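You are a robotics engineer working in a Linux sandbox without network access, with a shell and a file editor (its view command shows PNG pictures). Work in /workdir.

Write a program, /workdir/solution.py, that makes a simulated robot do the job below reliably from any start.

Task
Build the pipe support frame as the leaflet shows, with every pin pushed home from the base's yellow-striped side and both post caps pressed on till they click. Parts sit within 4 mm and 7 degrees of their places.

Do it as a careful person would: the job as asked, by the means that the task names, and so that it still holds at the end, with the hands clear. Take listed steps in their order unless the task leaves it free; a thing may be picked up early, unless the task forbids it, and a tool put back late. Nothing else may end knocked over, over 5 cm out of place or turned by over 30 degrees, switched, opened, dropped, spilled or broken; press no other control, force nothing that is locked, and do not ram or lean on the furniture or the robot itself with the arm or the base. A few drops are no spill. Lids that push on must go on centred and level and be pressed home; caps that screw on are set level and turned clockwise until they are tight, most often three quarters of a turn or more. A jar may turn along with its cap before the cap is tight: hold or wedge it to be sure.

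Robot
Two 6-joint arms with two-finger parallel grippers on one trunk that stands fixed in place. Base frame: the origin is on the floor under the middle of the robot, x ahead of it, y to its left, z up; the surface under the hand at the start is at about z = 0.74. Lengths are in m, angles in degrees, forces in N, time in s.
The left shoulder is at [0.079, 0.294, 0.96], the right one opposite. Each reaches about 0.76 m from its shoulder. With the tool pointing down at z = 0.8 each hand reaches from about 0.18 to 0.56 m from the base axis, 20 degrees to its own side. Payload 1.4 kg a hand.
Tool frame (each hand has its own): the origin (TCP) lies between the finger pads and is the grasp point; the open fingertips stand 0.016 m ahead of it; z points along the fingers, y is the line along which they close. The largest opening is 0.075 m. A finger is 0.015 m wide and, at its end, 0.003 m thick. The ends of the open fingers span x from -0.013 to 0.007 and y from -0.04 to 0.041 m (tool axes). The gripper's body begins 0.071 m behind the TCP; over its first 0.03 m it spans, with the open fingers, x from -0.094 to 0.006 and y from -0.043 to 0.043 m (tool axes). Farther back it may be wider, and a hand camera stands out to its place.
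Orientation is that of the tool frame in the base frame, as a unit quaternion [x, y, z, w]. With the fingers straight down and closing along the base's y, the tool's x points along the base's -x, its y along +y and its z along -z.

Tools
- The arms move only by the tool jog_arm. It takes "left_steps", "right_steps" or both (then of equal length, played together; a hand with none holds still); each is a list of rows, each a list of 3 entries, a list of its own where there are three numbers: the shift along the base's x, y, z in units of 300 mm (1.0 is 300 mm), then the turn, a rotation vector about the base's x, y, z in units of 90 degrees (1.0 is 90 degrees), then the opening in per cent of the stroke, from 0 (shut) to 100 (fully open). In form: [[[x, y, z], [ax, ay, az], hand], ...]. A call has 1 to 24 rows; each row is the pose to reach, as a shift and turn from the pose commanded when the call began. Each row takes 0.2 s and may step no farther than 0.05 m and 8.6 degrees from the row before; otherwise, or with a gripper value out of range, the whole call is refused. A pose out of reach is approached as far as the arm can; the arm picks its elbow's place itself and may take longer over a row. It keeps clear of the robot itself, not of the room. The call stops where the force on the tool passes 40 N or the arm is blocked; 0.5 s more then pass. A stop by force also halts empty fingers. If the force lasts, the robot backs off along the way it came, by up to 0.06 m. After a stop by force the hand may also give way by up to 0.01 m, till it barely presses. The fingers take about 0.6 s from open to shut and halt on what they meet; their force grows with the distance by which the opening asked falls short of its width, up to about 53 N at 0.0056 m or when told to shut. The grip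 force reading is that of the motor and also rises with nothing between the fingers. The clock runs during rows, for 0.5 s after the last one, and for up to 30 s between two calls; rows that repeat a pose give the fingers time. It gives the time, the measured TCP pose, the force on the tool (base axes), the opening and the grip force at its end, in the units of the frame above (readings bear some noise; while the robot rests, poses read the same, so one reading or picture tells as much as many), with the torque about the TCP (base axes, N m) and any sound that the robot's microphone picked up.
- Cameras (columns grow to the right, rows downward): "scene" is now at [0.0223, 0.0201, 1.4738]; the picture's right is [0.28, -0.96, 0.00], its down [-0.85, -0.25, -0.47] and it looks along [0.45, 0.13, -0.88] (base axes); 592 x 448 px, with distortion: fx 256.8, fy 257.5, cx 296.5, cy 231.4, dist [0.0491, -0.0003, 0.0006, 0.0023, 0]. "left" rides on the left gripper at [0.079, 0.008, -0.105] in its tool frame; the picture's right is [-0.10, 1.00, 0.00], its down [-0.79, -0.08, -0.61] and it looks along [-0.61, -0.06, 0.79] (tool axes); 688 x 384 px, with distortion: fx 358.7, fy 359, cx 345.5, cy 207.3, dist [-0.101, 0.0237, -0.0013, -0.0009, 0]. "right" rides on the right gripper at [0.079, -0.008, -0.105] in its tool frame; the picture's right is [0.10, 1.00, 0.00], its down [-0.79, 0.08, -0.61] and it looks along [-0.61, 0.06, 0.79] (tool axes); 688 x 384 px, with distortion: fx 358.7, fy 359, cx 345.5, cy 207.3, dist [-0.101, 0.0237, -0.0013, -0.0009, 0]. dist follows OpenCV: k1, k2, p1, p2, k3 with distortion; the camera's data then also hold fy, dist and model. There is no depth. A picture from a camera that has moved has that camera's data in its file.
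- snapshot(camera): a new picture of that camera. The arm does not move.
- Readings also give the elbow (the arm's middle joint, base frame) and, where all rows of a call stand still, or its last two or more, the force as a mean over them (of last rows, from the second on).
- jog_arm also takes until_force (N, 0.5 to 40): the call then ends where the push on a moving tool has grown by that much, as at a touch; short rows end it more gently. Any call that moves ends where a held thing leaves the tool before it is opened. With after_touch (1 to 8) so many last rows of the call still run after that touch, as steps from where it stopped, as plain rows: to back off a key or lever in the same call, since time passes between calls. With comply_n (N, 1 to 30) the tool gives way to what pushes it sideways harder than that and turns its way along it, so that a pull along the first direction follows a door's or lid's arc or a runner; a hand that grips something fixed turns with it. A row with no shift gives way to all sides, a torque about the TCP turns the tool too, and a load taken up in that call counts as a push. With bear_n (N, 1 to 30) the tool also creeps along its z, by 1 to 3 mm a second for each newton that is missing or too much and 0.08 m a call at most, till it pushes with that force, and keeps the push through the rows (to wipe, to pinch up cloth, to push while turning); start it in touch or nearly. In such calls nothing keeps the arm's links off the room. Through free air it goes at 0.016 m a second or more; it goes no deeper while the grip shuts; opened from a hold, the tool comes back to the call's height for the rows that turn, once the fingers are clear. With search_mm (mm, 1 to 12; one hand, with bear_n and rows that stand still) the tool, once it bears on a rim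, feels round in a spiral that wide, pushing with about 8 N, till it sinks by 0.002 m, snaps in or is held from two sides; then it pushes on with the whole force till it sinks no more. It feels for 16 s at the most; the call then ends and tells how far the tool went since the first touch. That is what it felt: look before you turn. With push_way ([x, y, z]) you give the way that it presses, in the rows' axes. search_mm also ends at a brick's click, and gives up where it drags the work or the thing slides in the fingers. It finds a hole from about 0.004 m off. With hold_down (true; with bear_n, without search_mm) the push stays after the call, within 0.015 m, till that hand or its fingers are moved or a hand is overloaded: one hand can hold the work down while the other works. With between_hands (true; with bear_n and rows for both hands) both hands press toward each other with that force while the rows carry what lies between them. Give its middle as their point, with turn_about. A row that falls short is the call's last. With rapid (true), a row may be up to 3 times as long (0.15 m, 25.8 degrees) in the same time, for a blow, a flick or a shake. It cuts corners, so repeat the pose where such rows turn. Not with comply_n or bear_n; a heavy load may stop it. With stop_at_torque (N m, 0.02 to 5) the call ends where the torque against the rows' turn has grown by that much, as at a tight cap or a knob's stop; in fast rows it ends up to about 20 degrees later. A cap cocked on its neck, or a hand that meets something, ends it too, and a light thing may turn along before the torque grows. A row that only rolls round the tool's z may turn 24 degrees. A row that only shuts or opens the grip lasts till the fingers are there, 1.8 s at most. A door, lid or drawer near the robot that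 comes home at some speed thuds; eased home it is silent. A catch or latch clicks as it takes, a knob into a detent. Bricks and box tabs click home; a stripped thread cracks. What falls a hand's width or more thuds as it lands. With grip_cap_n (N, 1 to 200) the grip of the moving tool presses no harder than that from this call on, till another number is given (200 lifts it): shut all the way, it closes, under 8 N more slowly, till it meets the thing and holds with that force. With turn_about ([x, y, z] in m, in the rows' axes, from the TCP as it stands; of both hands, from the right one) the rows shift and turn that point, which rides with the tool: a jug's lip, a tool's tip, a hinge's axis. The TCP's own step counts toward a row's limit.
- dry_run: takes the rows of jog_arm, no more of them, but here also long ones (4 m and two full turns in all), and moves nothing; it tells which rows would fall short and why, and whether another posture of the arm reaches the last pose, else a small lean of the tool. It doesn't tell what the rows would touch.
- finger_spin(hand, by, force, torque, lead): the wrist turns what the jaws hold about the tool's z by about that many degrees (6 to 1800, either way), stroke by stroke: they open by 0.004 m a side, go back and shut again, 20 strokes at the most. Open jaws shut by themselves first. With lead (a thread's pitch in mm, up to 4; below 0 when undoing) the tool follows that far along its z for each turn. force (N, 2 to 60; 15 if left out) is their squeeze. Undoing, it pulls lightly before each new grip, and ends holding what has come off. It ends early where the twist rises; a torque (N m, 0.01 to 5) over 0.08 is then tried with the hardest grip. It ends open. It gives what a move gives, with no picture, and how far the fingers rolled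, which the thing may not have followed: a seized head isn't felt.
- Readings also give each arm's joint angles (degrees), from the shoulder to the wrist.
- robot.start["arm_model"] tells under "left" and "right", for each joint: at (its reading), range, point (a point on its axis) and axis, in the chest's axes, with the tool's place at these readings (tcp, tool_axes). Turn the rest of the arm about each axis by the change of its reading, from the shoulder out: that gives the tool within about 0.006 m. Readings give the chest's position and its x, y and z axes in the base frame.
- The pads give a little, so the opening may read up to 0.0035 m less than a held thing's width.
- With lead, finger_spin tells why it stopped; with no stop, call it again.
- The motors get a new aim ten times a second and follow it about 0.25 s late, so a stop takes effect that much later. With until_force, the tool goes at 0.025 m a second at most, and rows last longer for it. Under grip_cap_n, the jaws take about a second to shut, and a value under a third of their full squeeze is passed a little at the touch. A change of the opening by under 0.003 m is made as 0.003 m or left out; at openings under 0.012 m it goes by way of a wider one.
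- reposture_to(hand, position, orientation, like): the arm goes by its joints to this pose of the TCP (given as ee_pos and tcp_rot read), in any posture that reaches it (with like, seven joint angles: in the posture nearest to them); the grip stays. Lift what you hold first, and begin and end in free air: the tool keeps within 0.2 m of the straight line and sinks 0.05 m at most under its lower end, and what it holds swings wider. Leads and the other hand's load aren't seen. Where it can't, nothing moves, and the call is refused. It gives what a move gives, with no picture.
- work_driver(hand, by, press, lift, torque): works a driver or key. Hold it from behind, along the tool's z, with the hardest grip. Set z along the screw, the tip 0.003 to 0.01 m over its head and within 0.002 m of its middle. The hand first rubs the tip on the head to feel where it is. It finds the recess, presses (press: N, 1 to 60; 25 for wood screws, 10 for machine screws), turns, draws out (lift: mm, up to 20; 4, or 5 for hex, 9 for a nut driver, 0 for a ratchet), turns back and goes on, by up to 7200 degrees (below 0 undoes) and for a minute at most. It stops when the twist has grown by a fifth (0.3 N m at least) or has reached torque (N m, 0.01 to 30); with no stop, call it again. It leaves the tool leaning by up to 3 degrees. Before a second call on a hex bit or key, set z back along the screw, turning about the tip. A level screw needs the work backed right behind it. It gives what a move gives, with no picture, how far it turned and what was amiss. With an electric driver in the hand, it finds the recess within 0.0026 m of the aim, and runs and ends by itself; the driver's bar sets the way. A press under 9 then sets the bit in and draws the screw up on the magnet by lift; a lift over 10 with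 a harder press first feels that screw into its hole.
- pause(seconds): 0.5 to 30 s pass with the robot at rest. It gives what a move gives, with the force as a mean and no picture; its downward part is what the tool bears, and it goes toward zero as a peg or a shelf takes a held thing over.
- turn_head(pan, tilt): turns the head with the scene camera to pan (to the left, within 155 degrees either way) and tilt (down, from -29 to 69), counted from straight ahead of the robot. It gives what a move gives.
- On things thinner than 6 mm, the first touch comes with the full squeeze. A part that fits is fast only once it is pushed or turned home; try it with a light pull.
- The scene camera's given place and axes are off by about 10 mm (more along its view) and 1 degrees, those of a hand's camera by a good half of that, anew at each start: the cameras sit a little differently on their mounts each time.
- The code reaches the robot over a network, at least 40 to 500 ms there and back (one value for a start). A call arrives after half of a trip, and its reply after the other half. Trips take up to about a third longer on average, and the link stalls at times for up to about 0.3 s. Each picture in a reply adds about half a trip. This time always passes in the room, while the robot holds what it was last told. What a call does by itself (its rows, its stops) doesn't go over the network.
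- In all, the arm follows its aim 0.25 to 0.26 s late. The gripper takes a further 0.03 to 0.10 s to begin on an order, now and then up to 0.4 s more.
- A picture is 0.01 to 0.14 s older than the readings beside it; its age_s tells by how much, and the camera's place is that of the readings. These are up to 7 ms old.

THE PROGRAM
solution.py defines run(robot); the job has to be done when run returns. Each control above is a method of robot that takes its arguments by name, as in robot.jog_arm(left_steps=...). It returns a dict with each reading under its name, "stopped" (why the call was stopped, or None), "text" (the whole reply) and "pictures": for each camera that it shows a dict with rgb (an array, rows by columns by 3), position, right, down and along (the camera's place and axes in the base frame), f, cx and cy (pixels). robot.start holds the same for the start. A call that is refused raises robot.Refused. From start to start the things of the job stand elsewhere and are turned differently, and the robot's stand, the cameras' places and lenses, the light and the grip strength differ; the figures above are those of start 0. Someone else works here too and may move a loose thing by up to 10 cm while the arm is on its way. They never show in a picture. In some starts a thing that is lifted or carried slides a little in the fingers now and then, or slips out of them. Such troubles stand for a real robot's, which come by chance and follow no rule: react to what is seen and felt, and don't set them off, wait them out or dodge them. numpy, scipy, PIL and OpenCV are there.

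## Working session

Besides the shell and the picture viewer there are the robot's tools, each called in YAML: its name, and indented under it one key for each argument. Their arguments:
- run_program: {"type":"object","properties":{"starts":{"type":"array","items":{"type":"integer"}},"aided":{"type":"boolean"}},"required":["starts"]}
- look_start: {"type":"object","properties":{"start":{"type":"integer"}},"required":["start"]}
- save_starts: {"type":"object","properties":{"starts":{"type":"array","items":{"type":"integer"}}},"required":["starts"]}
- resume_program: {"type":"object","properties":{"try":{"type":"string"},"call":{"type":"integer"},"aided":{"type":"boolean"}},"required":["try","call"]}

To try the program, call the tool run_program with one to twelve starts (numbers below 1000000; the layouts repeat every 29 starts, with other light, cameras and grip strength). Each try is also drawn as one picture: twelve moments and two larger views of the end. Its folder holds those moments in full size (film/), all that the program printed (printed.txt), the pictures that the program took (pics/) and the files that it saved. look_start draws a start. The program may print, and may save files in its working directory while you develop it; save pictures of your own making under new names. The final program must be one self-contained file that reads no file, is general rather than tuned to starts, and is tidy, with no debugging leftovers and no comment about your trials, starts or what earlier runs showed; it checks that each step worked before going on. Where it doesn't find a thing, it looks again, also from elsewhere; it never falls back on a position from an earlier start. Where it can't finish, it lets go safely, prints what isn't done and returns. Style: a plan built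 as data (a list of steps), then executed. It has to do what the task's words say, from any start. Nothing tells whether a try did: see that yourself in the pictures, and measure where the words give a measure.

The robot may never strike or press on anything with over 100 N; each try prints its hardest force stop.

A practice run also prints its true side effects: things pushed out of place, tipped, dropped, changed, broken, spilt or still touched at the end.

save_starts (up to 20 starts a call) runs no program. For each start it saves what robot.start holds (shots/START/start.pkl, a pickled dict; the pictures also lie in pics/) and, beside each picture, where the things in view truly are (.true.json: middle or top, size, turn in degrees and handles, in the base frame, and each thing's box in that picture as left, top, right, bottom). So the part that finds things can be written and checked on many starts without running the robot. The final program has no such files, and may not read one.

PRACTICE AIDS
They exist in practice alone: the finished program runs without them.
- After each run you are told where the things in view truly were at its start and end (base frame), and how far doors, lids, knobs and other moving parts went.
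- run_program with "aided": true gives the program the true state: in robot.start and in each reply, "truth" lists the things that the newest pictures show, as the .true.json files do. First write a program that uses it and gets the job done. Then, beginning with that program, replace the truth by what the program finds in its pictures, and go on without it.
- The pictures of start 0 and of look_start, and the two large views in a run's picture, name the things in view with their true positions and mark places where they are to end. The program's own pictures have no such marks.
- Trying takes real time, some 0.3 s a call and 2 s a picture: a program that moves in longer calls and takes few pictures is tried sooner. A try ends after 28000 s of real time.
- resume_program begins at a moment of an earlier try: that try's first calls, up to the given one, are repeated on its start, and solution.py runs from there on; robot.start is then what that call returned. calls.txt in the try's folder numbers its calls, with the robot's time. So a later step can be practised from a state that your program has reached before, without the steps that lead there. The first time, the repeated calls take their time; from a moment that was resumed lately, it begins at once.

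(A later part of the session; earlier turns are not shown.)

```bash
cd /workdir && cat tools/rl.py tools/res.py tools/tail.py | head -230; ls runs/038_start355/*.pkl; cat src/50_arm.py src/45_space.py
```

```text
import sys,pickle,glob,numpy as np
sys.path.insert(0,'/workdir/tools')
from dev import *
np.set_printoptions(precision=1,suppress=True,linewidth=200)
def load(run):
    d=glob.glob(f'/workdir/runs/{int(run):03d}_*')[0] if '_' not in str(run) else '/workdir/runs/'+run
    return pickle.load(open(d+'/log.pkl','rb'))
def rd(r,n): return pose(r[n+'_ee_pos'],Rotation.from_quat(r[n+'_tcp_rot']).as_matrix())
import dev
class _U(pickle.Unpickler):
    def persistent_load(s,i):
        if i.startswith('S:'): return SHAPES[i[2:]]
        if i.startswith('C:'): return getattr(dev,i[2:])
        return (lambda p:np.ones(p.shape[:-1],bool)) if i=='lambda' else None
def state(run,n): return _U(open(f'/workdir/runs/{run}/state_{n}.pkl','rb')).load()
def plan_view(bench,extra=(),pts=(),name='a'):
    S=900; im=np.full((int(.85*S),int(1.5*S),3),255,np.uint8); px=lambda p:np.c_[(.75-p[:,1])*S,(.9-p[:,0])*S].astype(np.int32)
    def dr(bodies,col,t=1):
        for P,bulk in bodies:
            for b in bulk: cv2.polylines(im,[cv2.convexHull(px(apply(P,list(itertools.product(*b)))))],True,col,t)
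    dr(extra,(200,200,255)); dr([(np.eye(4),ROOM[:1])]+bench.keep_out,(150,150,150)); dr(bench.bodies(bench.things),(0,0,0),2)
    for p in pts: cv2.circle(im,tuple(px(np.array([p]))[0].tolist()),3,(0,160,0),-1)
    cv2.imwrite(f'/workdir/view/{name}.png',cv2.resize(im,None,fx=.7,fy=.7,interpolation=cv2.INTER_AREA))
def fresh(b):
    for a in b.bench.arms: a.parking=shift(0.16,0.5*a.side,1.0)@tool_turn(60*a.side,10)
    return b

# ---- resume from a dumped state: RES=(run, n) set in a file after this one
class _U(pickle.Unpickler):
    def persistent_load(s,i):
        if i.startswith('S:'): return SHAPES[i[2:]]
        if i.startswith('C:'): return globals()[i[2:]]
        return (lambda p:np.ones(p.shape[:-1],bool)) if i=='lambda' else None
def revive(robot):
    builder,_=_U(open(f'/workdir/runs/{RES[0]}/state_{RES[1]}.pkl','rb')).load()
    bench=builder.bench; bench.robot=robot; BENCH.append(bench); BUILDER.append(builder)
    import json
    sv=Surveyor(bench)
    for c,arm in (('scene',None),('left',bench.arms[0]),('right',bench.arms[1])):
        d=f'/workdir/runs/{RES[0]}/pics/000_{c}'
        sv.casts[arm]=colour_cast(Picture(dict(json.load(open(d+'.json')),rgb=cv2.imread(d+'.png')[...,::-1]),arm))
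    return builder,sv
def go_on(robot):
    builder,sv=revive(robot); plan=make_plan(builder,sv); setbacks=(Setback,robot.Refused)
    first=next((5+i for i,s in enumerate(builder.slots) if not s.part),5+len(builder.slots))
    builder.let_go(); sv.look_round()
    for index,step in enumerate(plan[first:RES[2] if len(RES)>2 else None],first):
        if not attempt(step,setbacks):
            attempt(plan[-1],setbacks); print('Not done: '+step.name); return
    print('The frame is built.')
_run=go_on


# ---- development only
import pickle, time, traceback, zlib
np.set_printoptions(precision=2, suppress=True, linewidth=200)
KIND={'frame base':'base','frame post':'post','frame crossbar':'bar','frame pin':'pin','pipe cradle':'cradle','post cap':'cap'}
CALLS=[]; NOTES=[]; FITS=[]; BENCH=[]; EYES={}
def note(*a): NOTES.append(f'[{len(CALLS)}] '+' '.join(str(x) for x in a))
class Logged:
    def __init__(s,robot): s.robot=robot; s.start=robot.start; s.Refused=robot.Refused
    def __getattr__(s,name):
        def call(**kw):
            r=getattr(s.robot,name)(**kw); CALLS.append((name,kw,r))
            extra=[l for l in r['text'].split('\n') if any(w in l for w in ('heard','stopped','reach','thud','left the'))and not l.startswith('stops so far')]
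            if extra: note('!!',extra)
            if name=='snapshot' and 'truth' in r and BENCH: compare(r['truth'])
            return r
        return call
def true_pose(t):
    k=KIND[t['name']]; h={'pin':0,'base':.0285,'post':.095,'bar':.015,'cradle':.015,'cap':.0115}[k]
    P=pose(t['centre'])@spin(EZ,t['yaw'])
    if k=='pin': return P@spin(EZ,90)@spin(EY,t['tilt']-90)
    return P@spin(EX,t['tilt'])@shift(z=-h)
MID={'pin':0,'base':.0285,'post':.095,'bar':.015,'cradle':.015,'cap':.0115}
LAST={}
def compare(T):
    b=BENCH[0]
    for arm in b.arms:
        if arm.load:
            P=b.place(arm.load)@shift(z=MID[arm.load.kind]); c=[t for t in T if KIND.get(t['name'])==arm.load.kind]
            if c:
                t=min(c,key=lambda t:np.linalg.norm(t['centre']-P[:3,3]))
                ax=P[:3,0 if arm.load.kind=='pin' else 2]
                note('     truth-belief',arm.load.kind,((t['centre']-P[:3,3])/MM).round(0),'tilt',t['tilt'],round(np.degrees(np.arccos(ax[2])),1),'yaw',t['yaw'],round(heading(P)-90*(arm.load.kind=='pin'),1))
def mmdeg(s): return np.r_[s[:3]/MM,s[3:]/DEG].round(1)
_match=Bench.match
def match(self,picture,thing,slack=0):
    eye=self.eye(picture); prior=(eye.inverse()@self.guess(thing)).mean
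    f=_match(self,picture,thing,slack); EYES[picture.call]=eye.mean
    if f.points>=12:
        FITS.append(dict(call=picture.call,kind=thing.kind,prior=prior,place=f.place,support=f.support,points=f.points,surprise=f.surprise,wide=np.ndim(slack)>0,held=isinstance(thing.parent,Arm),eye=picture.arm and picture.arm.name,blockers=[(p,[x.corners for x in so],m) for p,so,m in picture.blockers]))
        if not np.ndim(slack): note('   fit',picture.call+1,picture.arm and picture.arm.name,thing.kind,'held' if isinstance(thing.parent,Arm) else '',f'n{f.points} sup {f.support:.2f} sur {f.surprise:.1f} fr {f.freedom:.1f}'+(' FEW' if f.points<12+15*f.freedom else ''),mmdeg(step_between(prior,f.place)))
    return f
Bench.match=match
_snap=Bench.snap
def snap(self,arm=None):
    p=_snap(self,arm); p.call=len(CALLS)-1; return p
Bench.snap=snap
_follow=Bench.follow
def follow(self,pictures,thing,slack):
    a=self.belief.means[thing]; m=_follow(self,pictures,thing,slack)
    if m: note('  MOVED',thing.kind,mmdeg(step_between(a,self.belief.means[thing])))
    return m
Bench.follow=follow
def traced(cls,name,show=lambda *a:'',after=None):
    old=getattr(cls,name)
    def new(self,*a,**k):
        if show: note(name,show(self,*a))
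        r=old(self,*a,**k)
        if after: note(' ',name,'->',after(self,r,*a))
        return r
    setattr(cls,name,new)
xyz=lambda g:g[:3,3].round(3).tolist()
traced(Arm,'travel',lambda s,g,*a:f'{s.name} {xyz(g)}')
traced(Arm,'probe',None,lambda s,r,g,w,*a:f'short {r/MM:.1f} side {(np.cross((g-s.tool)[:3,3],w)/MM).round(1)}')
traced(Arm,'lean',None,lambda s,r,t,p,f:f'{np.linalg.norm(f):.0f} N read {r[s.name+"_wrist_force"]} off {mmdeg(step_between(t,s.tool))}')
traced(Handler,'take',lambda s,g:f'{g.arm.name} {g.part.kind} cost {g.cost:.1f} hold {g.hold} {(GRIPS[g.part.kind].holds[g.hold]@pose(PAD))[:3,3]*1000} lean {np.degrees(np.arccos(-GRIPS[g.part.kind].holds[g.hold][2,2])):.0f} twin {g.twin} cant {g.cant} way {g.way}')
traced(Handler,'drag_out',lambda s,p:p.kind,lambda s,r,p:f'{r} {xyz(s.bench.place(p))}')
traced(Handler,'set_down',lambda s,a,p:f'{a.load.kind} {xyz(p)}')
traced(Builder,'mount',lambda s,sl:'======== '+sl.name)
traced(Builder,'inspect',None,lambda s,r,sl,*a:f'{sl.name} {r and np.round(r,1)}')
traced(Builder,'doubts_at_mouth',None,lambda s,r,*a:np.round(np.array(r)/MM,2))
traced(Builder,'ease',None,lambda s,r,p:f'{xyz(p)} {heading(p):.0f} {r:.1f}')
traced(Mover,'haul',lambda s,h:f'======== {xyz(h.path[0])} {heading(h.path[0]):.0f} to {xyz(h.path[-1])} {heading(h.path[-1]):.0f}',lambda s,r,h:f'{xyz(s.bench.place(s.base))} {heading(s.bench.place(s.base)):.1f}')
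traced(Mover,'felt',None,lambda s,r,h:r.round(3).tolist())
_print=print
SAID=[]
def print(*a):
    note('PRINT',*a); t=' '.join(map(str,a)).replace(' up with its striped side to the robot','')[:85]
    if (t not in SAID and len(SAID)<6) or t.startswith(('Not','The')): _print(f'[{len(CALLS)}]',t.replace('fit the ','').replace(' mm in the','')[:70])
    SAID.append(t)
_init=Bench.__init__
def init(self,robot): _init(self,robot); BENCH.append(self)
Bench.__init__=init
def dump():
    for n,k,r in CALLS:
        for p in r.get('pictures',{}).values():
            if n!='snapshot': p.pop('rgb',None)
    pickle.dump(dict(calls=CALLS,fits=FITS,eyes=EYES),open('log.pkl','wb')); open('notes.txt','w').write('\n'.join(NOTES)+'\n')
_run=run
def run(robot):
    t0=time.process_time()
    try: _run(Logged(robot))
    except Exception: note(traceback.format_exc()); _print(traceback.format_exc()[-600:])
    finally: _print('cpu',round(time.process_time()-t0),'calls',len(CALLS)); dump()
BUILDER=[]; DUMPS=[0]
_binit=Builder.__init__
def binit(self,*a): _binit(self,*a); BUILDER.append(self)
Builder.__init__=binit
class _P(pickle.Pickler):
    def persistent_id(s,o):
        if isinstance(o,Shape): return ([k for k,v in SHAPES.items() if v is o]+[None])[0] and 'S:'+[k for k,v in SHAPES.items() if v is o][0]
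        if isinstance(o,Logged): return 'robot'
        if isinstance(o,type) and o.__name__ in globals() and globals()[o.__name__] is o and o.__module__==Arm.__module__: return 'C:'+o.__name__
        if type(o).__name__=='function' and o.__name__=='<lambda>': return 'lambda'
_sinit=Setback.__init__
def sinit(self,*a):
    Exception.__init__(self,*a)
    if DUMPS[0]<8 and BUILDER:
        import sys
        DUMPS[0]+=1; loc={k:v for k,v in sys._getframe(1).f_locals.items() if not callable(v)}
        try: _P(open(f'state_{len(CALLS)}.pkl','wb')).dump((BUILDER[0],loc))
        except Exception as e: note('dump failed',e)
Setback.__init__=sinit
_sg=Arm.set_grip
def sg(self,opening,touching=False):
    _sg(self,opening,touching)
    if opening==0 and touching: note('  pinch',self.name,round(self.width,1))
Arm.set_grip=sg
runs/038_start355/log.pkl
runs/038_start355/state_746.pkl
runs/038_start355/state_754.pkl
runs/038_start355/state_758.pkl
runs/038_start355/state_760.pkl
runs/038_start355/state_762.pkl
runs/038_start355/state_764.pkl
runs/038_start355/state_766.pkl
runs/038_start355/state_768.pkl


# ---------------------------------------------------------------- an arm

class Setback(Exception):
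    """A step didn't go as planned; it may be tried again."""


WOBBLE = spread(0.6, 0.1)
MARGIN = 0.025
HELD_UP = 8
STRETCHED = 36
TRUNK = Obstacles([(np.eye(4), ROOM[:3]), (np.eye(4), SHOULDERS)])


class Arm:
    """One arm. Its poses are true ones: the belief holds the flaws by which its readings differ.

    The joints trail their command, so they are commanded past the posture that is wanted, by `trim`.
    """

    def __init__(self, bench, name, side):
        self.bench, self.belief, self.name, self.side = bench, bench.belief, name, side
        rest = rest_frames(side)
        self.links = np.array([rest[0], *(inverse(rest[:-1]) @ rest[1:])])
        self.limbs = [(joint, apply(inverse(rest[joint]) @ shift(y=0.3 * side), beads(a, b, 0.7 * radius) * MM), radius * MM)
                      for joint, a, b, radius in LIMBS]
        self.upper_arm = Obstacles([(inverse(rest[1]) @ shift(y=0.3 * side), UPPER_ARM)])
        self.reading = self.joints = self.command = self.width = self.load = self.retreat = None
        self.trim, self.trail = np.zeros(6), np.zeros((0, 6))
        self.opening = STROKE
        self.parking = shift(0.16, 0.5 * side, 1.0) @ tool_turn(60 * side, 10)
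        self.belief.set((self, 0), np.eye(4), spread(14, (1, 1, 0.6)))
        for joint, offset in enumerate((0.7, 0.7, 3.5, 3, 3), start=1):
            self.belief.set((self, joint), np.eye(4), spread(0.6, (0.1, 0.1, offset)))
        self.belief.set((self, "wobble"), np.eye(4), WOBBLE)
        self.belief.set((self, "camera"), MOUNTS[name], spread((3.5, 3.5, 7), 0.6))

    def take_in(self, reply):
        self.reading = pose(reply[self.name + "_ee_pos"], Rotation.from_quat(reply[self.name + "_tcp_rot"]).as_matrix())
        self.width = reply[self.name + "_width"] / MM
        before, self.joints = self.joints, joints_for(self.side, self.reading[None])[0]
        if before is not None:
            self.belief.fade((self, "wobble"), np.exp(-np.linalg.norm(self.joints - before) / 15), WOBBLE)

    def guess(self):
        """The tool's pose."""
        guess = self.belief.fixed(np.eye(4))
        for joint, angle in enumerate(self.joints - REST):
            guess = guess @ self.links[joint] @ self.belief[self, joint] @ spin(EZ, angle)
        return guess @ self.belief[self, "wobble"] @ self.links[6]

    def camera(self):
        return self.guess() @ self.belief[self, "camera"]

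    def frames(self, joints):
        means = self.belief.means
        flawed = [self.links[joint] @ means[self, joint] for joint in range(6)]
        return chain(flawed + [means[self, "wobble"] @ self.links[6]], joints)

    @property
    def tool(self):
        return self.frames(self.joints)[0, 6]

    def readings(self, joints):
        return chain(self.links, joints)[:, 6]

    def solve(self, tools):
        """The joint readings at which the tool truly takes these poses."""
        shape, tools = tools.shape[:-2], tools.reshape(-1, 4, 4)
        joints = joints_for(self.side, tools)
        for _ in range(5):
            joints = joints_for(self.side, self.readings(joints) @ inverse(self.frames(joints)[:, 6]) @ tools)
        return joints.reshape(*shape, 6)

    def clouds(self, frames, opening, laden):
        """The arm, its hand and its load for some of its frames, as Obstacles.room takes them."""
        clouds = [(frames[:, joint], points, radius) for joint, points, radius in self.limbs]
        clouds.append((frames[:, 6], hand_skin(max(self.width, self.opening) if opening is None else opening), 0))
        if self.load and laden:
            clouds.append((frames[:, 6] @ self.belief.means[self.load], self.load.shape.skin, 0))
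        return clouds

    def room(self, obstacles, joints, opening=None, laden=True):
        """The free room round the arm at these postures. Its controller keeps the hand off the robot as it is read."""
        true, as_read = self.frames(joints), chain(self.links, joints)
        return np.min([obstacles.room(self.clouds(true, opening, laden)), self.room_from_robot(true, opening, laden),
                       3 * (self.room_from_robot(as_read, opening, False) - 4 * MM)], axis=0)

    def room_from_robot(self, frames, opening, laden):
        hand, back = self.clouds(frames, opening, laden)[4:], inverse(frames[:, 1])
        return np.minimum(TRUNK.room(hand), self.upper_arm.room([(back @ frame, *balls) for frame, *balls in hand]))

    def bodies(self, joints=None):
        """The arm and its hand as boxes, as Obstacles takes them."""
        frames = self.frames(self.joints if joints is None else joints)[0]
        bodies = [(frames[6], hand_shape(round(self.width)).bulk)]
        for joint, points, radius in self.limbs:
            along = points[-1] - points[0]
            turn = Rotation.align_vectors([along], [EZ])[0].as_matrix()
            bulk = [(-radius, radius), (-radius, radius), (-radius, np.linalg.norm(along) + radius)]
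            bodies.append((frames[joint] @ pose(points[0], turn), np.array([bulk])))
        return bodies

    def swept(self, tools):
        """The boxes that the arm and its hand take up at some tool poses."""
        return [body for joints in self.solve(tools) for body in self.bodies(joints)]

    def rate(self, sweeps, obstacles, opening=None, least=2.5 * MM, ample=10 * MM, laden=False):
        """What each of some runs of tool poses costs in nearness to obstacles and joint limits; inf if it can't be.

        Moves that are planned ahead, with some room at the least, also keep farther from the joints' limits.
        """
        joints = joints_for(self.side, sweeps.reshape(-1, 4, 4)).reshape(*sweeps.shape[:2], 6)
        likely = joint_slack(joints).min(axis=1) > -12
        if likely.any():
            joints[likely] = self.solve(sweeps[likely])
        slack, elbow = joint_slack(joints).min(axis=1), joints[..., 2].min(axis=1)
        cost, reached = np.full(len(sweeps), np.inf), (slack > 3) & (elbow > STRETCHED) if least > 0 else slack > 1
        if reached.any():
            room = self.room(obstacles, joints[reached].reshape(-1, 6), opening, laden)
            room = room.reshape(reached.sum(), -1).min(axis=1)
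            tight = np.clip((ample - room) / (ample - least), 0, None)
            strain = np.clip([1.5 - slack / 8, 1 + (STRETCHED - elbow) / 10], 0, None)[:, reached]
            cost[reached] = np.where(room > least, 3 * tight ** 2 + (strain ** 2).sum(axis=0), np.inf)
        return cost

    def rows(self, postures):
        """jog_arm's rows that lead through these postures."""
        start, readings = self.readings(self.command)[0], self.readings(postures + self.trim)
        turns = Rotation.from_matrix(readings[:, :3, :3] @ start[:3, :3].T).as_rotvec() / (90 * DEG)
        moves = (readings[:, :3, 3] - start[:3, 3]) / 0.3
        return [[move.tolist(), turn.tolist(), 100 * self.opening / STROKE] for move, turn in zip(moves, turns)]

    @property
    def wanted(self):
        return self.command - self.trim

    def take_up_lag(self, free):
        """Trims the command by the joints' lag. In free air, more lag than friction makes is put down to the controller."""
        lag = self.command - self.joints
        self.trim = np.clip(lag, -FREE_LAG, FREE_LAG)
        if free:
            self.trim = np.where(np.abs(lag) > FREE_LAG, 0.3 * self.trim, lag)
            self.command = self.joints + self.trim

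    def swing(self, goal, touching=False, rows=1):
        """Straight in joint angles to a posture."""
        for count in itertools.count(rows):
            postures = np.linspace(self.wanted, goal, count + 1)
            path = self.readings(postures)
            short = all(distance < 0.03 and angle < 6.5 for distance, angle in map(gap, path, path[1:]))
            if short and np.abs(postures[1] - postures[0]).max() < 7:
                return self.bench.jog({self: postures[1:]}, touching)

    def glide(self, goal, pace=10, touching=False):
        """In a straight line to a pose, at pace mm a row."""
        postures = self.solve(line_between(self.frames(self.wanted)[0, 6], goal, pace, 4))
        if joint_slack(postures[-1]) < min(0.5, joint_slack(self.joints)):
            raise Setback(f"the {self.name} hand can't reach")
        return self.bench.jog({self: postures}, touching)

    def torques(self, posture, point, force):
        axes = self.frames(posture)[0, :6]
        return np.cross(axes[:, :3, 2], point - axes[:, :3, 3]) @ force

    def push(self, reply, way):
        """The force (N) with which the hand pushes along `way`, as a reply reads."""
        return -np.dot(reply[self.name + "_wrist_force"], way)

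    def lean(self, tool, point, force):
        """Bears on what the hand touches at point with a force (N), so that the joints' give leaves the tool's pose."""
        posture = self.solve(tool)
        return self.swing(posture + self.torques(posture, point, force) / STIFFNESS, touching=True, rows=3)

    def settle(self, goal, within=0.6):
        """Glides to a pose again and again till the joints' friction lets the tool rest within so many mm."""
        for _ in range(6):
            distance, angle = gap(self.tool, goal)
            if distance < within * MM and angle < 0.7 * within:
                break
            self.glide(goal)

    def short_of(self, goal, way, points):
        """How far the hindmost of some points (tool axes) lies short of its place with the tool at goal."""
        return ((apply(goal, points) - apply(self.tool, points)) @ way).max()

    def run_up(self, goal, way, short):
        """Comes along `way` in small steps till it is short of goal by so much, and tries again till it is dead on line."""
        for _ in range(3):
            for back in (7, 4.5, 2, 0):
                mark = pose(-way * (short + back * MM)) @ goal
                self.glide(mark, 4)
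            if np.linalg.norm(np.cross((mark - self.tool)[:3, 3], way)) < 0.6 * MM:
                break

    def probe(self, goal, way, marks, points):
        """Goes along `way` through marks (m short of goal) till something holds it up; gives how far short it stays."""
        levers = self.torques(self.joints, self.tool[:3, 3], way)
        lag = np.clip(HELD_UP * (levers ** 2 / STIFFNESS).sum() * DEG, 2 * MM, 4 * MM)
        for mark in marks:
            push = self.push(self.glide(pose(-way * mark) @ goal, 4, touching=True), way)
            short = self.short_of(goal, way, points)
            if short - mark > lag or push > 2 * HELD_UP and short - mark > MM:
                self.glide(pose(-way * (short - lag / 3)) @ goal, 4, touching=True)
                break
        return short

    def back_out(self):
        """Goes straight back to where the hand was last free."""
        goal, self.retreat = self.retreat, None
        self.glide(goal, 6, touching=True)

    def route(self, goal, more):
        """The postures at the corners of a way to a pose that keeps clear of everything known, and of more boxes."""
        ends = np.array([self.joints, self.solve(goal)])
        if joint_slack(ends[1]) < 1:
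            raise Setback(f"the {self.name} hand can't reach")
        obstacles = self.bench.obstacles(self, more=more)
        rooms = self.room(obstacles, ends)
        if rooms[1] < -3 * MM:
            raise Setback(f"the {self.name} hand has no room")
        tools = np.array([self.tool, goal])
        raised = [shift(z=up) @ tool @ shift(z=-back) @ spin(EY, -pitch) for tool in tools
                  for up in (0, 0.04, 0.1, 0.16) for back in (0, 0.05, 0.1) for pitch in (0, 25)]
        trails = [way_out(end, partial(self.room, obstacles), self.bench.rng) for end in ends]
        hints = np.vstack([self.solve(np.array(raised)), self.solve(self.parking)[None], *trails, self.trail[-30:]])
        for margin in self.bench.caution * MARGIN * np.array([1, 0.6, 0.35, 0.2, 0.2, 0.15]):
            def spare(joints):
                away = np.linalg.norm((joints[:, None] - ends) * LEVERS, axis=2)
                needed = np.minimum(rooms - 0.3 * np.abs(rooms) - 0.5 * MM + 4 * margin * away, margin).min(axis=1)
                return self.room(obstacles, joints) - needed

            route = find_route(*ends, hints, spare, self.bench.rng)
            if route is not None:
                self.trail = np.vstack([self.trail, ends[0], route])
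                return route
        raise Setback(f"the {self.name} hand finds no free way")

    def travel(self, goal, more=()):
        """Goes to a pose, and plans its way anew if it strays from it."""
        for _ in range(3):
            for corner in self.route(goal, more):
                self.swing(corner)
                self.take_up_lag(free=True)
                if gap(self.tool, self.frames(corner)[0, 6])[0] > 0.018:
                    break
            else:
                return
        raise Setback(f"the {self.name} hand stops short")

    @property
    def parked(self):
        return gap(self.tool, self.parking)[0] < 0.03

    def park(self):
        """Takes the hand out of the other's way and out of the scene camera's view of the table."""
        if not self.parked:
            self.travel(self.parking)

    def withdraw(self):
        """Backs the hand straight off whatever lies between or before its fingers."""
        sweeps = np.vstack([ways_out(self.tool[None], length)[0, :, 1:] for length in (0.06, 0.04, 0.02)])
        cost = self.rate(sweeps, self.bench.obstacles(self), least=-4 * MM, ample=20 * MM, laden=True)
        if np.isfinite(cost.min()):
            self.glide(sweeps[(cost + np.repeat((0, 1.5, 3), 3)).argmin(), -1])

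    def set_grip(self, opening, touching=False):
        self.opening = min(opening, STROKE)
        self.swing(self.wanted, touching, rows=4)

    def reopen(self, opening):
        """Sets the empty fingers to another opening, after backing off from whatever they would meet on the way."""
        if abs(opening - self.opening) > 3:
            obstacles, widths = self.bench.obstacles(self), np.linspace(self.width, opening, 8)
            for _ in range(2):
                if min(self.room(obstacles, self.joints, width)[0] for width in widths) < 4 * MM:
                    self.withdraw()
            self.set_grip(opening)


def ways_out(tools, length):
    """For each tool pose, three straight runs away from it: backwards, upwards and between the two."""
    back = -tools[:, None, :3, 2]
    ways = unit(back + np.array([0, 1, 100])[:, None] * EZ)
    return shifts(ways[:, :, None] * np.array([0, 0.25, 0.55, 1])[:, None] * length) @ tools[:, None, None]


# ---------------------------------------------------------------- keeping clear

FAR = 0.05


class Obstacles:
    """Boxes, given as pairs of a pose and the limits of some boxes in its axes."""

    def __init__(self, bodies):
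        bodies = [(np.eye(4), np.zeros((0, 3, 2))), *bodies]
        self.into = np.concatenate([inverse(place @ shifts(bulk.mean(axis=2))) for place, bulk in bodies])[:, :3]
        self.halves = np.concatenate([np.diff(bulk)[..., 0] / 2 for _, bulk in bodies])

    @staticmethod
    def _depth(local, halves):
        over = np.abs(local) - halves
        return np.sqrt((np.maximum(over, 0) ** 2).sum(axis=-2)) + np.minimum(over.max(axis=-2), 0)

    def room(self, clouds):
        """The least distance (FAR at most) for each posture of some clouds: (frames, points, radius)."""
        least = np.full(len(clouds[0][0]), FAR)
        for frames, points, radius in clouds:
            middle = (points.min(axis=0) + points.max(axis=0)) / 2
            reach = np.linalg.norm(points - middle, axis=1).max() + radius + FAR
            near = self._depth(self.into @ (frames @ np.r_[middle, 1]).T, self.halves[..., None]) < reach
            points = np.vstack([points.T, np.ones(len(points))]).astype(np.float32)
            boxes, postures = np.nonzero(near)
            for first in range(0, len(boxes), 500):
                b, p = boxes[first:first + 500], postures[first:first + 500]
                local = (self.into[b] @ frames[p]).astype(np.float32) @ points
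                depth = self._depth(local, self.halves[b, :, None].astype(np.float32))
                np.minimum.at(least, p, depth.min(axis=1) - radius)
        return least


def joint_line(a, b, pitch):
    """Postures from a to b, both included, between which no part of the arm moves much over pitch."""
    return np.linspace(a, b, 2 + int(np.linalg.norm((b - a) * LEVERS) / pitch))


def way_out(posture, room, rng):
    """A trail of postures that leads from a tight place to where there is more room(postures)."""
    trail, best = [posture], room(posture[None])[0]
    for step in np.geomspace(0.004, 0.02, 12):
        if best > 0.03:
            break
        near = trail[-1] + step * unit(rng.normal(size=(40, 6))) / LEVERS
        rooms = np.where(joint_slack(near) > 1, room(near), -1)
        if rooms.max() > best:
            trail, best = trail + [near[rooms.argmax()]], rooms.max()
    return np.array(trail)


def find_route(start, goal, hints, spare, rng):
    """Corners of a short path in joint angles along which spare(postures) stays positive, or None.

    Where a leg turns out to be barred, all legs that pass close by that spot become dearer.
    """
    if spare(joint_line(start, goal, 0.01)).min() > 0:
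        return [goal]
    along = np.clip(rng.uniform(-0.4, 1.4, size=(400, 1)), 0, 1)
    nodes = np.vstack([hints, start + along * (goal - start)
                       + rng.normal(size=(400, 6)) * rng.choice([8, 16, 28], size=(400, 1))])
    nodes = nodes[joint_slack(nodes) > 1]
    nodes = np.vstack([start, goal, nodes[spare(nodes) > 0]])
    squares = (((nodes[:, None] - nodes) * LEVERS) ** 2).sum(axis=2) + 1e-9
    lengths, checked = squares ** 0.6 + 0.03, set()
    while len(checked) < 300:
        distance, before = dijkstra(lengths, indices=1, return_predecessors=True)
        if np.isinf(distance[0]):
            return None
        route = [0]
        while route[-1] != 1:
            route.append(before[route[-1]])
        for a, b in zip(route, route[1:]):
            if (a, b) not in checked:
                checked.add((a, b))
                leg = joint_line(nodes[a], nodes[b], 0.01)
                spares = spare(leg)
                if spares.min() <= 0:
                    away = (((nodes - leg[spares.argmin()]) * LEVERS) ** 2).sum(axis=1)
                    ahead = (away[:, None] - away + squares) / 2
                    share = np.clip(ahead / squares, 0, 1)
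                    lengths += 0.08 * np.exp(-(away[:, None] - 2 * share * ahead + share ** 2 * squares) / 0.07 ** 2)
                    lengths[a, b] = lengths[b, a] = np.inf
                    break
        else:
            return list(nodes[route[1:]])
    return None
```

```bash
cd /workdir && cat src/78_build.py src/85_plan.py
```

```text
# ---------------------------------------------------------------- building the frame

@dataclass
class Fitting:
    """How a kind of part goes into its place. Lengths are in mm."""
    noses: list         # the points that go in first
    sure: float         # the doubt about them that will do for a try
    pitch: float        # between the spots that are tried when they miss
    enough: float       # how far short of home the part may be let go
    home: float         # how far short of home it may seem to be
    seated: np.ndarray  # how it may lie in its place
    forces: tuple       # the presses (N) that are tried in turn to bring it home


FITTINGS = {
    "post": Fitting([(0, 0, 0)], 1.3, 4, 7, 2.5, spread((0.7, 0.7, 2), (0.8, 0.8, 1.5)), (4, 8)),
    "pin": Fitting([(PIN_TIP, 0, 0)], 0.8, 3, 12, 1.5, spread((3, 0.7, 0.7), (0.1, 1.5, 1.5)), (4, 8, 12)),
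    "bar": Fitting([(-POST_X, 0, 0), (POST_X, 0, 0)], 0.5, 1.5, 7, 2, spread((1, 1, 2), (2, 0.7, 0.5)), (4, 8)),
    "cradle": Fitting([(0, 0, 0)], 0.8, 3, 6, 2, spread((1.5, 1, 2), (2, 1, 2)), (4, 8)),
    "cap": Fitting([(0, 0, 0)], 0.6, 1.8, 5.5, 3, spread((1, 1, 2), (2, 2, 2)), (30, 34, 36)),
}
PERCHED = "cradle", "cap"
ASKEW = 7, 2.8, 6
SHOVED = spread((1.5, 1.5, 0.01), (0.01, 0.01, 0.7))
ROCKED = spread((0.2, 0.2, 0.01), (0.3, 0.3, 0.3))
SITES = [(x, y, skew) for x in (0.445, 0.46, 0.43) for y, skew in ((0.03, 8), (0, 8), (0.045, 0), (-0.03, 8), (0.02, 18))]
EASY = 20
AROUND = [radius * np.array([np.cos(a * DEG), np.sin(a * DEG)])
          for radius, first in ((1, 0), (1.75, 30)) for a in first + np.array([0, 180, 60, 240, 120, 300])]


class Builder(Handler):
    def __init__(self, bench, slots):
        super().__init__(bench)
        self.slots = slots

    @property
    def base(self):
        return self.bench.of_kind("base")[0]

    def goal(self, slot):
        """Where the slot truly is, going by the parts that lead to it."""
        place = slot.place
        leaders = [self.belief.means[leader.part] for leader in slot.led_by]
        if len(leaders) == 1:
            place = leaders[0] @ inverse(slot.led_by[0].place) @ place
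        elif leaders:
            left, right = (apply(leader, POST_LENGTH * MM * EZ) for leader in leaders)
            turn = np.arctan2(*(right - left)[1::-1])
            place = pose((*(left + right)[:2] / 2, place[2, 3]), EZ * turn)
        return self.bench.place(self.base) @ place

    def way(self, slot):
        return self.bench.place(self.base)[:3, :3] @ slot.way

    def leaders(self, slot):
        return [leader.part for leader in slot.led_by] or [self.base]

    def around(self, slot):
        return [self.base, *(leader.part for leader in slot.led_by)]

    # ------------------------------------------------------------ getting ready

    def ease(self, place):
        """What the hardest places would cost the hands with the base standing at place; inf if one is out of reach."""
        loose = [thing for thing in self.bench.things if thing.loose]
        arms, standing, total = self.bench.arms, [(place, self.base.shape.bulk)], 0
        if self.bench.gap_to_fixtures(self.base, place) < 0.01:
            return np.inf
        for slot in self.slots:
            goal, way, grips = place @ slot.place, place[:3, :3] @ slot.way, GRIPS[slot.kind]
            if slot.kind != "cap" and np.isfinite(total):
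                obstacles = self.bench.obstacles(but=[self.base, *loose], more=standing)
                total += min((put_costs(arm, grips, goal @ grips.twins, way, slot.travel, obstacles, grips.costs < 1.8)
                              + grips.costs[:, None]).min() for arm in arms)
            if slot.kind == "pin" and np.isfinite(total):
                pushes = PUSHES["pin"]
                costs = (put_costs(arm, pushes, goal @ pushes.twins, way, 0.02, obstacles, pushes.every) for arm in arms)
                total += 0 if any(np.isfinite(cost).any() for cost in costs) else np.inf
            standing.append((goal, SHAPES[slot.kind].bulk))
        return total

    def choose_site(self):
        """The pose (x, y, yaw) in which the frame is best built: the base's own, if that will do."""
        place = self.bench.place(self.base)
        here = np.array([*place[:2, 3], heading(place)])
        if abs(wrap(here[2] + 90)) < 30 and self.ease(place) < EASY:
            return here
        middle = np.mean([self.bench.place(rack)[1, 3] for rack in self.bench.of_kind("rack")])
        side, rated = np.sign(middle), []
        for x, y, skew in SITES:
            site = np.array([x, middle + side * y, -90 - side * skew])
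            rated.append((self.ease(flat_pose(*site)), site))
            if rated[-1][0] < EASY:
                break
        cost, site = min(rated, key=lambda pair: pair[0])
        if np.isinf(cost):
            raise Setback("there is no room to build")
        return site

    def set_up_base(self):
        """Brings the base's striped side round to the robot, with free room about it."""
        if any(slot.part for slot in self.slots):
            return
        site = self.choose_site()
        mover, self.work_area = Mover(self.bench, self.base), [(flat_pose(*site), WORK_AREA)]
        if not mover.stands_at(site):
            hauls = mover.plan(site)
            self.clear(mover.swept(hauls))
            for haul in hauls:
                mover.haul(haul)
        if not mover.stands_at(site):
            raise Setback("the base hasn't reached its place")

    # ------------------------------------------------------------ bringing a part

    def costs_at(self, slot, but):
        """What each arm's holds cost if they are to bring a part into the slot, by hold and twin."""
        grips = GRIPS[slot.kind]
        return {arm: put_costs(arm, grips, self.goal(slot) @ grips.twins, self.way(slot), slot.travel,
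                               self.bench.obstacles(arm, but, arms=False), grips.every) for arm in self.bench.arms}

    def best_grasp(self, slot, parts, costs, but=()):
        later = {arm: cost.min(axis=1) for arm, cost in costs.items()}
        grasps = filter(None, (self.choose(part, later, but=but) for part in parts))
        return min(grasps, key=lambda g: g.cost + 3 * gap(self.bench.place(g.part), self.goal(slot))[0], default=None)

    def room_for(self, slot, arm, hold, costs):
        """The boxes that the hand and its load pass through at the slot."""
        grips = GRIPS[slot.kind]
        goal = self.goal(slot) @ grips.twins[costs[arm][hold].argmin()]
        tools = put_sweeps(goal[None], self.way(slot), slot.travel, grips.holds[[hold]])[0, 0]
        return arm.swept(tools) + [(tool @ inverse(grips.holds[hold]), SHAPES[slot.kind].bulk) for tool in tools]

    def fetch(self, slot):
        """Takes up a part for the slot; gives the arm that holds it. If need be it makes room, or lays the part anew."""
        for _ in range(6):
            parts = [part for part in self.bench.of_kind(slot.kind) if part.loose]
            if not parts:
                raise Setback(f"no {slot.kind} is to be seen")
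            costs = self.costs_at(slot, parts)
            if grasp := self.best_grasp(slot, parts, costs):
                self.take(grasp)
                return grasp.arm
            others = [part for part in self.bench.things if part.loose and part.kind != slot.kind]
            ideal = self.costs_at(slot, parts + others)
            if grasp := self.best_grasp(slot, parts, ideal, others):
                room = self.room_for(slot, grasp.arm, grasp.hold, ideal) + grasp.arm.swept(self.approach(grasp))
                self.clear(room, parts)
            else:
                self.lay_anew(parts, {arm: cost.min(axis=1) for arm, cost in ideal.items()})
        raise Setback(f"no {slot.kind} can be taken")

    def tool_for(self, arm, slot, twin, short):
        """The tool's pose with its load short of home by so many m."""
        return pose(-self.way(slot) * short) @ self.goal(slot) @ twin @ inverse(self.belief.means[arm.load])

    def best_twin(self, arm, slot):
        twins, hold = GRIPS[slot.kind].twins, inverse(self.belief.means[arm.load])
        sweeps = put_sweeps(self.goal(slot) @ twins, self.way(slot), slot.travel, hold[None])[0]
        cost = arm.rate(sweeps, self.bench.obstacles(arm, arms=False), arm.width + 8, least=0)
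        if np.isinf(cost.min()):
            raise Setback(f"the {slot.kind} sits badly in the fingers")
        return twins[(cost + 0.3 * np.abs(sweeps[:, 0, 2, 1])).argmin()]

    # ------------------------------------------------------------ putting it in

    def misfits(self, arm, slot):
        """For each nose of the load, the guess of how it stands to the nearest part that it is to meet."""
        found = []
        for nose in FITTINGS[slot.kind].noses:
            here = self.bench.guess(arm.load) @ pose(np.array(nose) * MM)
            leader = min(self.leaders(slot), key=lambda part: gap(self.bench.place(part), here.mean)[0])
            there = self.bench.guess(leader)
            found.append((there @ (inverse(there.mean) @ here.mean)).inverse() @ here)
        return found

    def doubts_at_mouth(self, arm, slot):
        across = np.eye(6)
        along = self.bench.place(arm.load)[:3, :3].T @ self.way(slot)
        across[:3, :3] -= 0.7 * np.outer(along, along)
        return [size_of(across @ self.belief.doubt(guess) @ across.T) for guess in self.misfits(arm, slot)]

    def watch(self, eyes, arm, slot):
        """A look at the load and at the frame; gives whether the load sits as it did, and what was seen of the frame."""
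        pictures = [self.bench.snap(eye) for eye in eyes]
        seen = {self.bench.measure(picture, thing) for picture in pictures for thing in self.around(slot)}
        return self.check_load(arm, pictures), seen

    def line_up(self, arm, slot, twin, wary):
        """Holds the load just before the slot's mouth, with the other hand's camera helping where need be."""
        helper, fitting = self.bench.other(arm), FITTINGS[slot.kind]
        steady_before, seen_before = self.watch([arm], arm, slot)
        arm.settle(self.tool_for(arm, slot, twin, slot.travel + 9 * MM), 1.5)
        steady, seen = self.watch([arm], arm, slot)
        steady, seen = steady and steady_before and not wary, seen | seen_before
        for _ in range(2):
            doubts = self.doubts_at_mouth(arm, slot)
            if max(doubts) < fitting.sure * MM and steady and True in seen:
                break
            point = apply(self.bench.place(arm.load), np.array(fitting.noses[np.argmax(doubts)]) * MM)
            later = arm.bodies(arm.solve(self.tool_for(arm, slot, twin, 0)))
            view = self.bench.best_view(helper, point, [arm.load, *self.leaders(slot)], self.misfits(arm, slot), later)
            if view is None:
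                break
            helper.reopen(STROKE)
            helper.travel(view)
            steady, more = self.watch([helper, arm], arm, slot)
            seen |= more
        if False in seen and True not in seen:
            self.base.credit = 0
            raise Setback("the frame isn't where it was")

    def feed(self, arm, slot):
        """Slides the load in, and tries a little aside or aslant where it is held up; gives how far short it stays."""
        fitting, way = FITTINGS[slot.kind], self.way(slot)
        twin = self.best_twin(arm, slot)
        arm.travel(self.tool_for(arm, slot, twin, slot.travel + HOVER))
        across = np.linalg.svd(way[None])[2][1:]
        mouth = slot.travel - np.arange(-0.5, 10, 2.5) * MM
        marks = np.r_[mouth[mouth > 0], beads(max(mouth[-1], 0), 0, 0.007)[1:], -np.arange(2, 8, 2) * MM]
        asides, slants, aside, slant = itertools.cycle(AROUND), itertools.cycle(AROUND), np.zeros(2), np.zeros(2)
        for attempt in range(len(AROUND) + 2):
            self.line_up(arm, slot, twin, attempt > 0)
            noses = apply(self.belief.means[arm.load], np.array(fitting.noses) * MM)
            pivot = pose(apply(self.tool_for(arm, slot, twin, slot.travel), noses.mean(axis=0)))
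            change = pivot @ pose(aside @ across * fitting.pitch * MM, slant @ across * 2.5 * DEG) @ inverse(pivot)
            goal, along = change @ self.tool_for(arm, slot, twin, 0), change[:3, :3] @ way
            arm.run_up(goal, along, slot.travel + 2.5 * MM)
            arm.retreat = pose(-along * (slot.travel + HOVER)) @ goal
            short = arm.probe(goal, along, marks, noses)
            if short < fitting.enough * MM:
                return short
            arm.back_out()
            self.loosen_load(arm, GRIPPED)
            for leader in slot.led_by:
                self.belief.loosen(leader.part, ROCKED)
            if attempt and short > slot.travel - 0.014:
                aside = next(asides)
            elif attempt:
                slant = next(slants)
        raise Setback(f"the {slot.kind} doesn't go in")

    def mount(self, slot):
        """Fills a slot and makes sure that the part is home."""
        if not slot.part:
            arm = self.fetch(slot)
            self.bench.clicked = False
            short = self.feed(arm, slot)
            self.bench.other(arm).park()
            arm.set_grip(arm.width + 9)
            slot.part, arm.retreat = arm.load, None
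            place = inverse(self.bench.place(self.base)) @ self.goal(slot)
            self.bench.put(slot.part, self.base, pose(-slot.way * max(short, 0)) @ place, FITTINGS[slot.kind].seated)
            self.belief.loosen(self.base, SHOVED)
            arm.withdraw()
        self.secure(slot)

    # ------------------------------------------------------------ making sure

    def inspect(self, slot, views):
        """Gives how far the part in a slot is short of home, aside (both in mm) and turned (degrees); None if unseen.

        It is looked at from elsewhere than some views, to which the new ones are added.
        """
        part, around = slot.part, self.around(slot)
        point = self.bench.place(part)[:3, 3] + (0.12 * EZ if slot.kind == "post" else 0)
        near, far = sorted(self.bench.arms, key=lambda arm: np.linalg.norm(arm.tool[:3, 3] - point))
        for arm in (near, near, far):
            self.bench.other(arm).park()
            view = self.bench.best_view(arm, point, [part, *around], [self.belief[part]], unlike=views)
            if view is not None:
                views.append(view)
                arm.reopen(STROKE)
                arm.travel(view)
                if self.bench.look(arm, part, 6 * FITTINGS[slot.kind].seated, around):
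                    off = step_between(self.goal(slot), self.bench.place(part))
                    way = slot.place[:3, :3].T @ slot.way
                    return -off[:3] @ way / MM, np.linalg.norm(np.cross(off[:3], way)) / MM, np.linalg.norm(off[3:]) / DEG
        return None

    def examine(self, slot):
        """Inspects a part; gives how far it is short of home and turned. Two bad findings out of three give it up."""
        views, good, bad, expected = [], [], 0, self.belief.means[slot.part]
        while bad < 2:
            found = self.inspect(slot, views) or ((0, 0, 0) if self.clicked(slot) else None)
            if found and (slot.kind not in PERCHED or self.clicked(slot) or all(np.less(found, ASKEW))):
                good.append(found)
                if len(good) > bad:
                    return np.mean(good, axis=0)[::2]
            else:
                bad += 1
            self.bench.put(slot.part, self.base, expected, FITTINGS[slot.kind].seated)
        self.vacate(slot)
        raise Setback(f"the {slot.name} doesn't sit in its place")

    def clicked(self, slot):
        return slot.kind == "cap" and self.bench.clicked

    def press(self, slot, force):
        """Pushes a part towards home with the fingertips, no harder than force."""
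        part, pushes, way = slot.part, PUSHES[slot.kind], self.way(slot)
        place = self.bench.place(part)
        short = max((self.goal(slot) - place)[:3, 3] @ way, 0)
        homes = pose(way * short) @ place @ pushes.twins
        options = []
        for arm in self.bench.arms:
            costs = put_costs(arm, pushes, homes, way, short + 5 * MM, self.bench.obstacles(arm, [part], arms=False), pushes.every)
            costs += pushes.costs[:, None] + np.linalg.norm(arm.tool[:3, 3] - place[:3, 3])
            options.append((costs.min(), arm, *np.unravel_index(costs.argmin(), costs.shape)))
        cost, arm, hold, twin = min(options, key=lambda option: option[0])
        if np.isinf(cost):
            raise Setback(f"no finger reaches the {slot.name}")
        goal = homes[twin] @ pushes.holds[hold]
        self.bench.other(arm).park()
        arm.reopen(pushes.widths[hold])
        arm.travel(pose(-way * (short + 5 * MM + HOVER)) @ goal)
        arm.retreat = arm.tool
        arm.run_up(goal, way, short + 5 * MM)
        short = arm.probe(goal, way, np.arange(short + 2 * MM, -0.012, -2.5 * MM), [FINGERTIP])
        touch = pose(-way * short) @ goal
        for push in np.arange(4, 1.8 * force, 4):
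            felt = arm.push(arm.lean(touch, apply(touch, FINGERTIP), push * way), way)
            if self.bench.clicked or min(push, felt) >= force or gap(arm.tool, touch)[0] > (4 + 0.35 * push) * MM:
                break
        arm.swing(arm.solve(touch), touching=True, rows=3)
        arm.back_out()
        self.bench.put(part, self.base, inverse(self.bench.place(self.base)) @ pose(-way * max(short, 0)) @ self.goal(slot),
                       FITTINGS[slot.kind].seated)
        self.belief.loosen(self.base, SHOVED)

    def vacate(self, slot):
        """Gives up the part in a slot. One that may still be perched there is felt for and taken off."""
        part, slot.part = slot.part, None
        self.bench.put(part, None, shift(z=5 * MM) @ self.goal(slot), spread(0, 0))
        grasp = slot.kind in PERCHED and self.choose(part)
        if grasp:
            self.pluck(grasp)
        else:
            self.bench.lose(part)

    def secure(self, slot):
        """Inspects a part and presses it till it is home."""
        fitting = FITTINGS[slot.kind]
        for force in (*fitting.forces, None):
            short, turned = self.examine(slot)
            if short < (fitting.home if force else 3) and turned < 6 and (self.clicked(slot) or slot.kind != "cap"):
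                return
            if force:
                self.press(slot, force)
        raise Setback(f"the {slot.name} isn't home")

    def let_go(self):
        """Frees both hands, puts down what they hold, and parks them."""
        for arm in self.bench.arms:
            if arm.load and arm.width < 8:
                self.bench.lose(arm.load)
            if not arm.load and arm.opening < arm.width:
                arm.set_grip(arm.width + 12)
            if arm.retreat is not None:
                arm.back_out()
        for arm in sorted(self.bench.arms, key=lambda arm: bool(arm.load)):
            if arm.load:
                self.unload(arm)
            if not arm.parked and arm.room(self.bench.obstacles(arm), arm.joints)[0] < 0.025:
                arm.withdraw()
            arm.park()


# ---------------------------------------------------------------- the plan

@dataclass
class Step:
    name: str
    action: object
    recovery: tuple     # what is done before each new try
    tries: int = 8


def make_plan(builder, surveyor):
    afresh = builder.let_go, surveyor.look_round
    return [Step("find the parts", surveyor.first_look, ()),
            Step("calibrate the arms", surveyor.calibrate, (builder.let_go, surveyor.first_look)),
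            Step("look at each part from close by", surveyor.look_closer, afresh),
            Step("set the base up with its striped side to the robot", builder.set_up_base, afresh),
            *(Step(f"fit the {slot.name}", partial(builder.mount, slot), (*afresh, builder.set_up_base))
              for slot in builder.slots),
            *(Step(f"check the {slot.name}", partial(builder.mount, slot), afresh)
              for kind in ("pin", "cradle") for slot in builder.slots if slot.kind == kind),
            Step("clear the hands", builder.let_go, ())]


def attempt(step, setbacks):
    """Carries a step out, starting afresh after each setback; gives whether it is done."""
    for count in range(step.tries):
        try:
            for action in (*(step.recovery if count else ()), step.action):
                action()
            return True
        except setbacks as why:
            print(f"{step.name}: {why}")
    return False


def run(robot):
    bench = Bench(robot)
    plan, setbacks = make_plan(Builder(bench, leaflet_slots()), Surveyor(bench)), (Setback, robot.Refused)
    for index, step in enumerate(plan):
        if not attempt(step, setbacks):
            attempt(plan[-1], setbacks)
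            print("Not done: " + "; ".join(step.name for step in plan[index:]))
            return
    print("The frame is built.")
```

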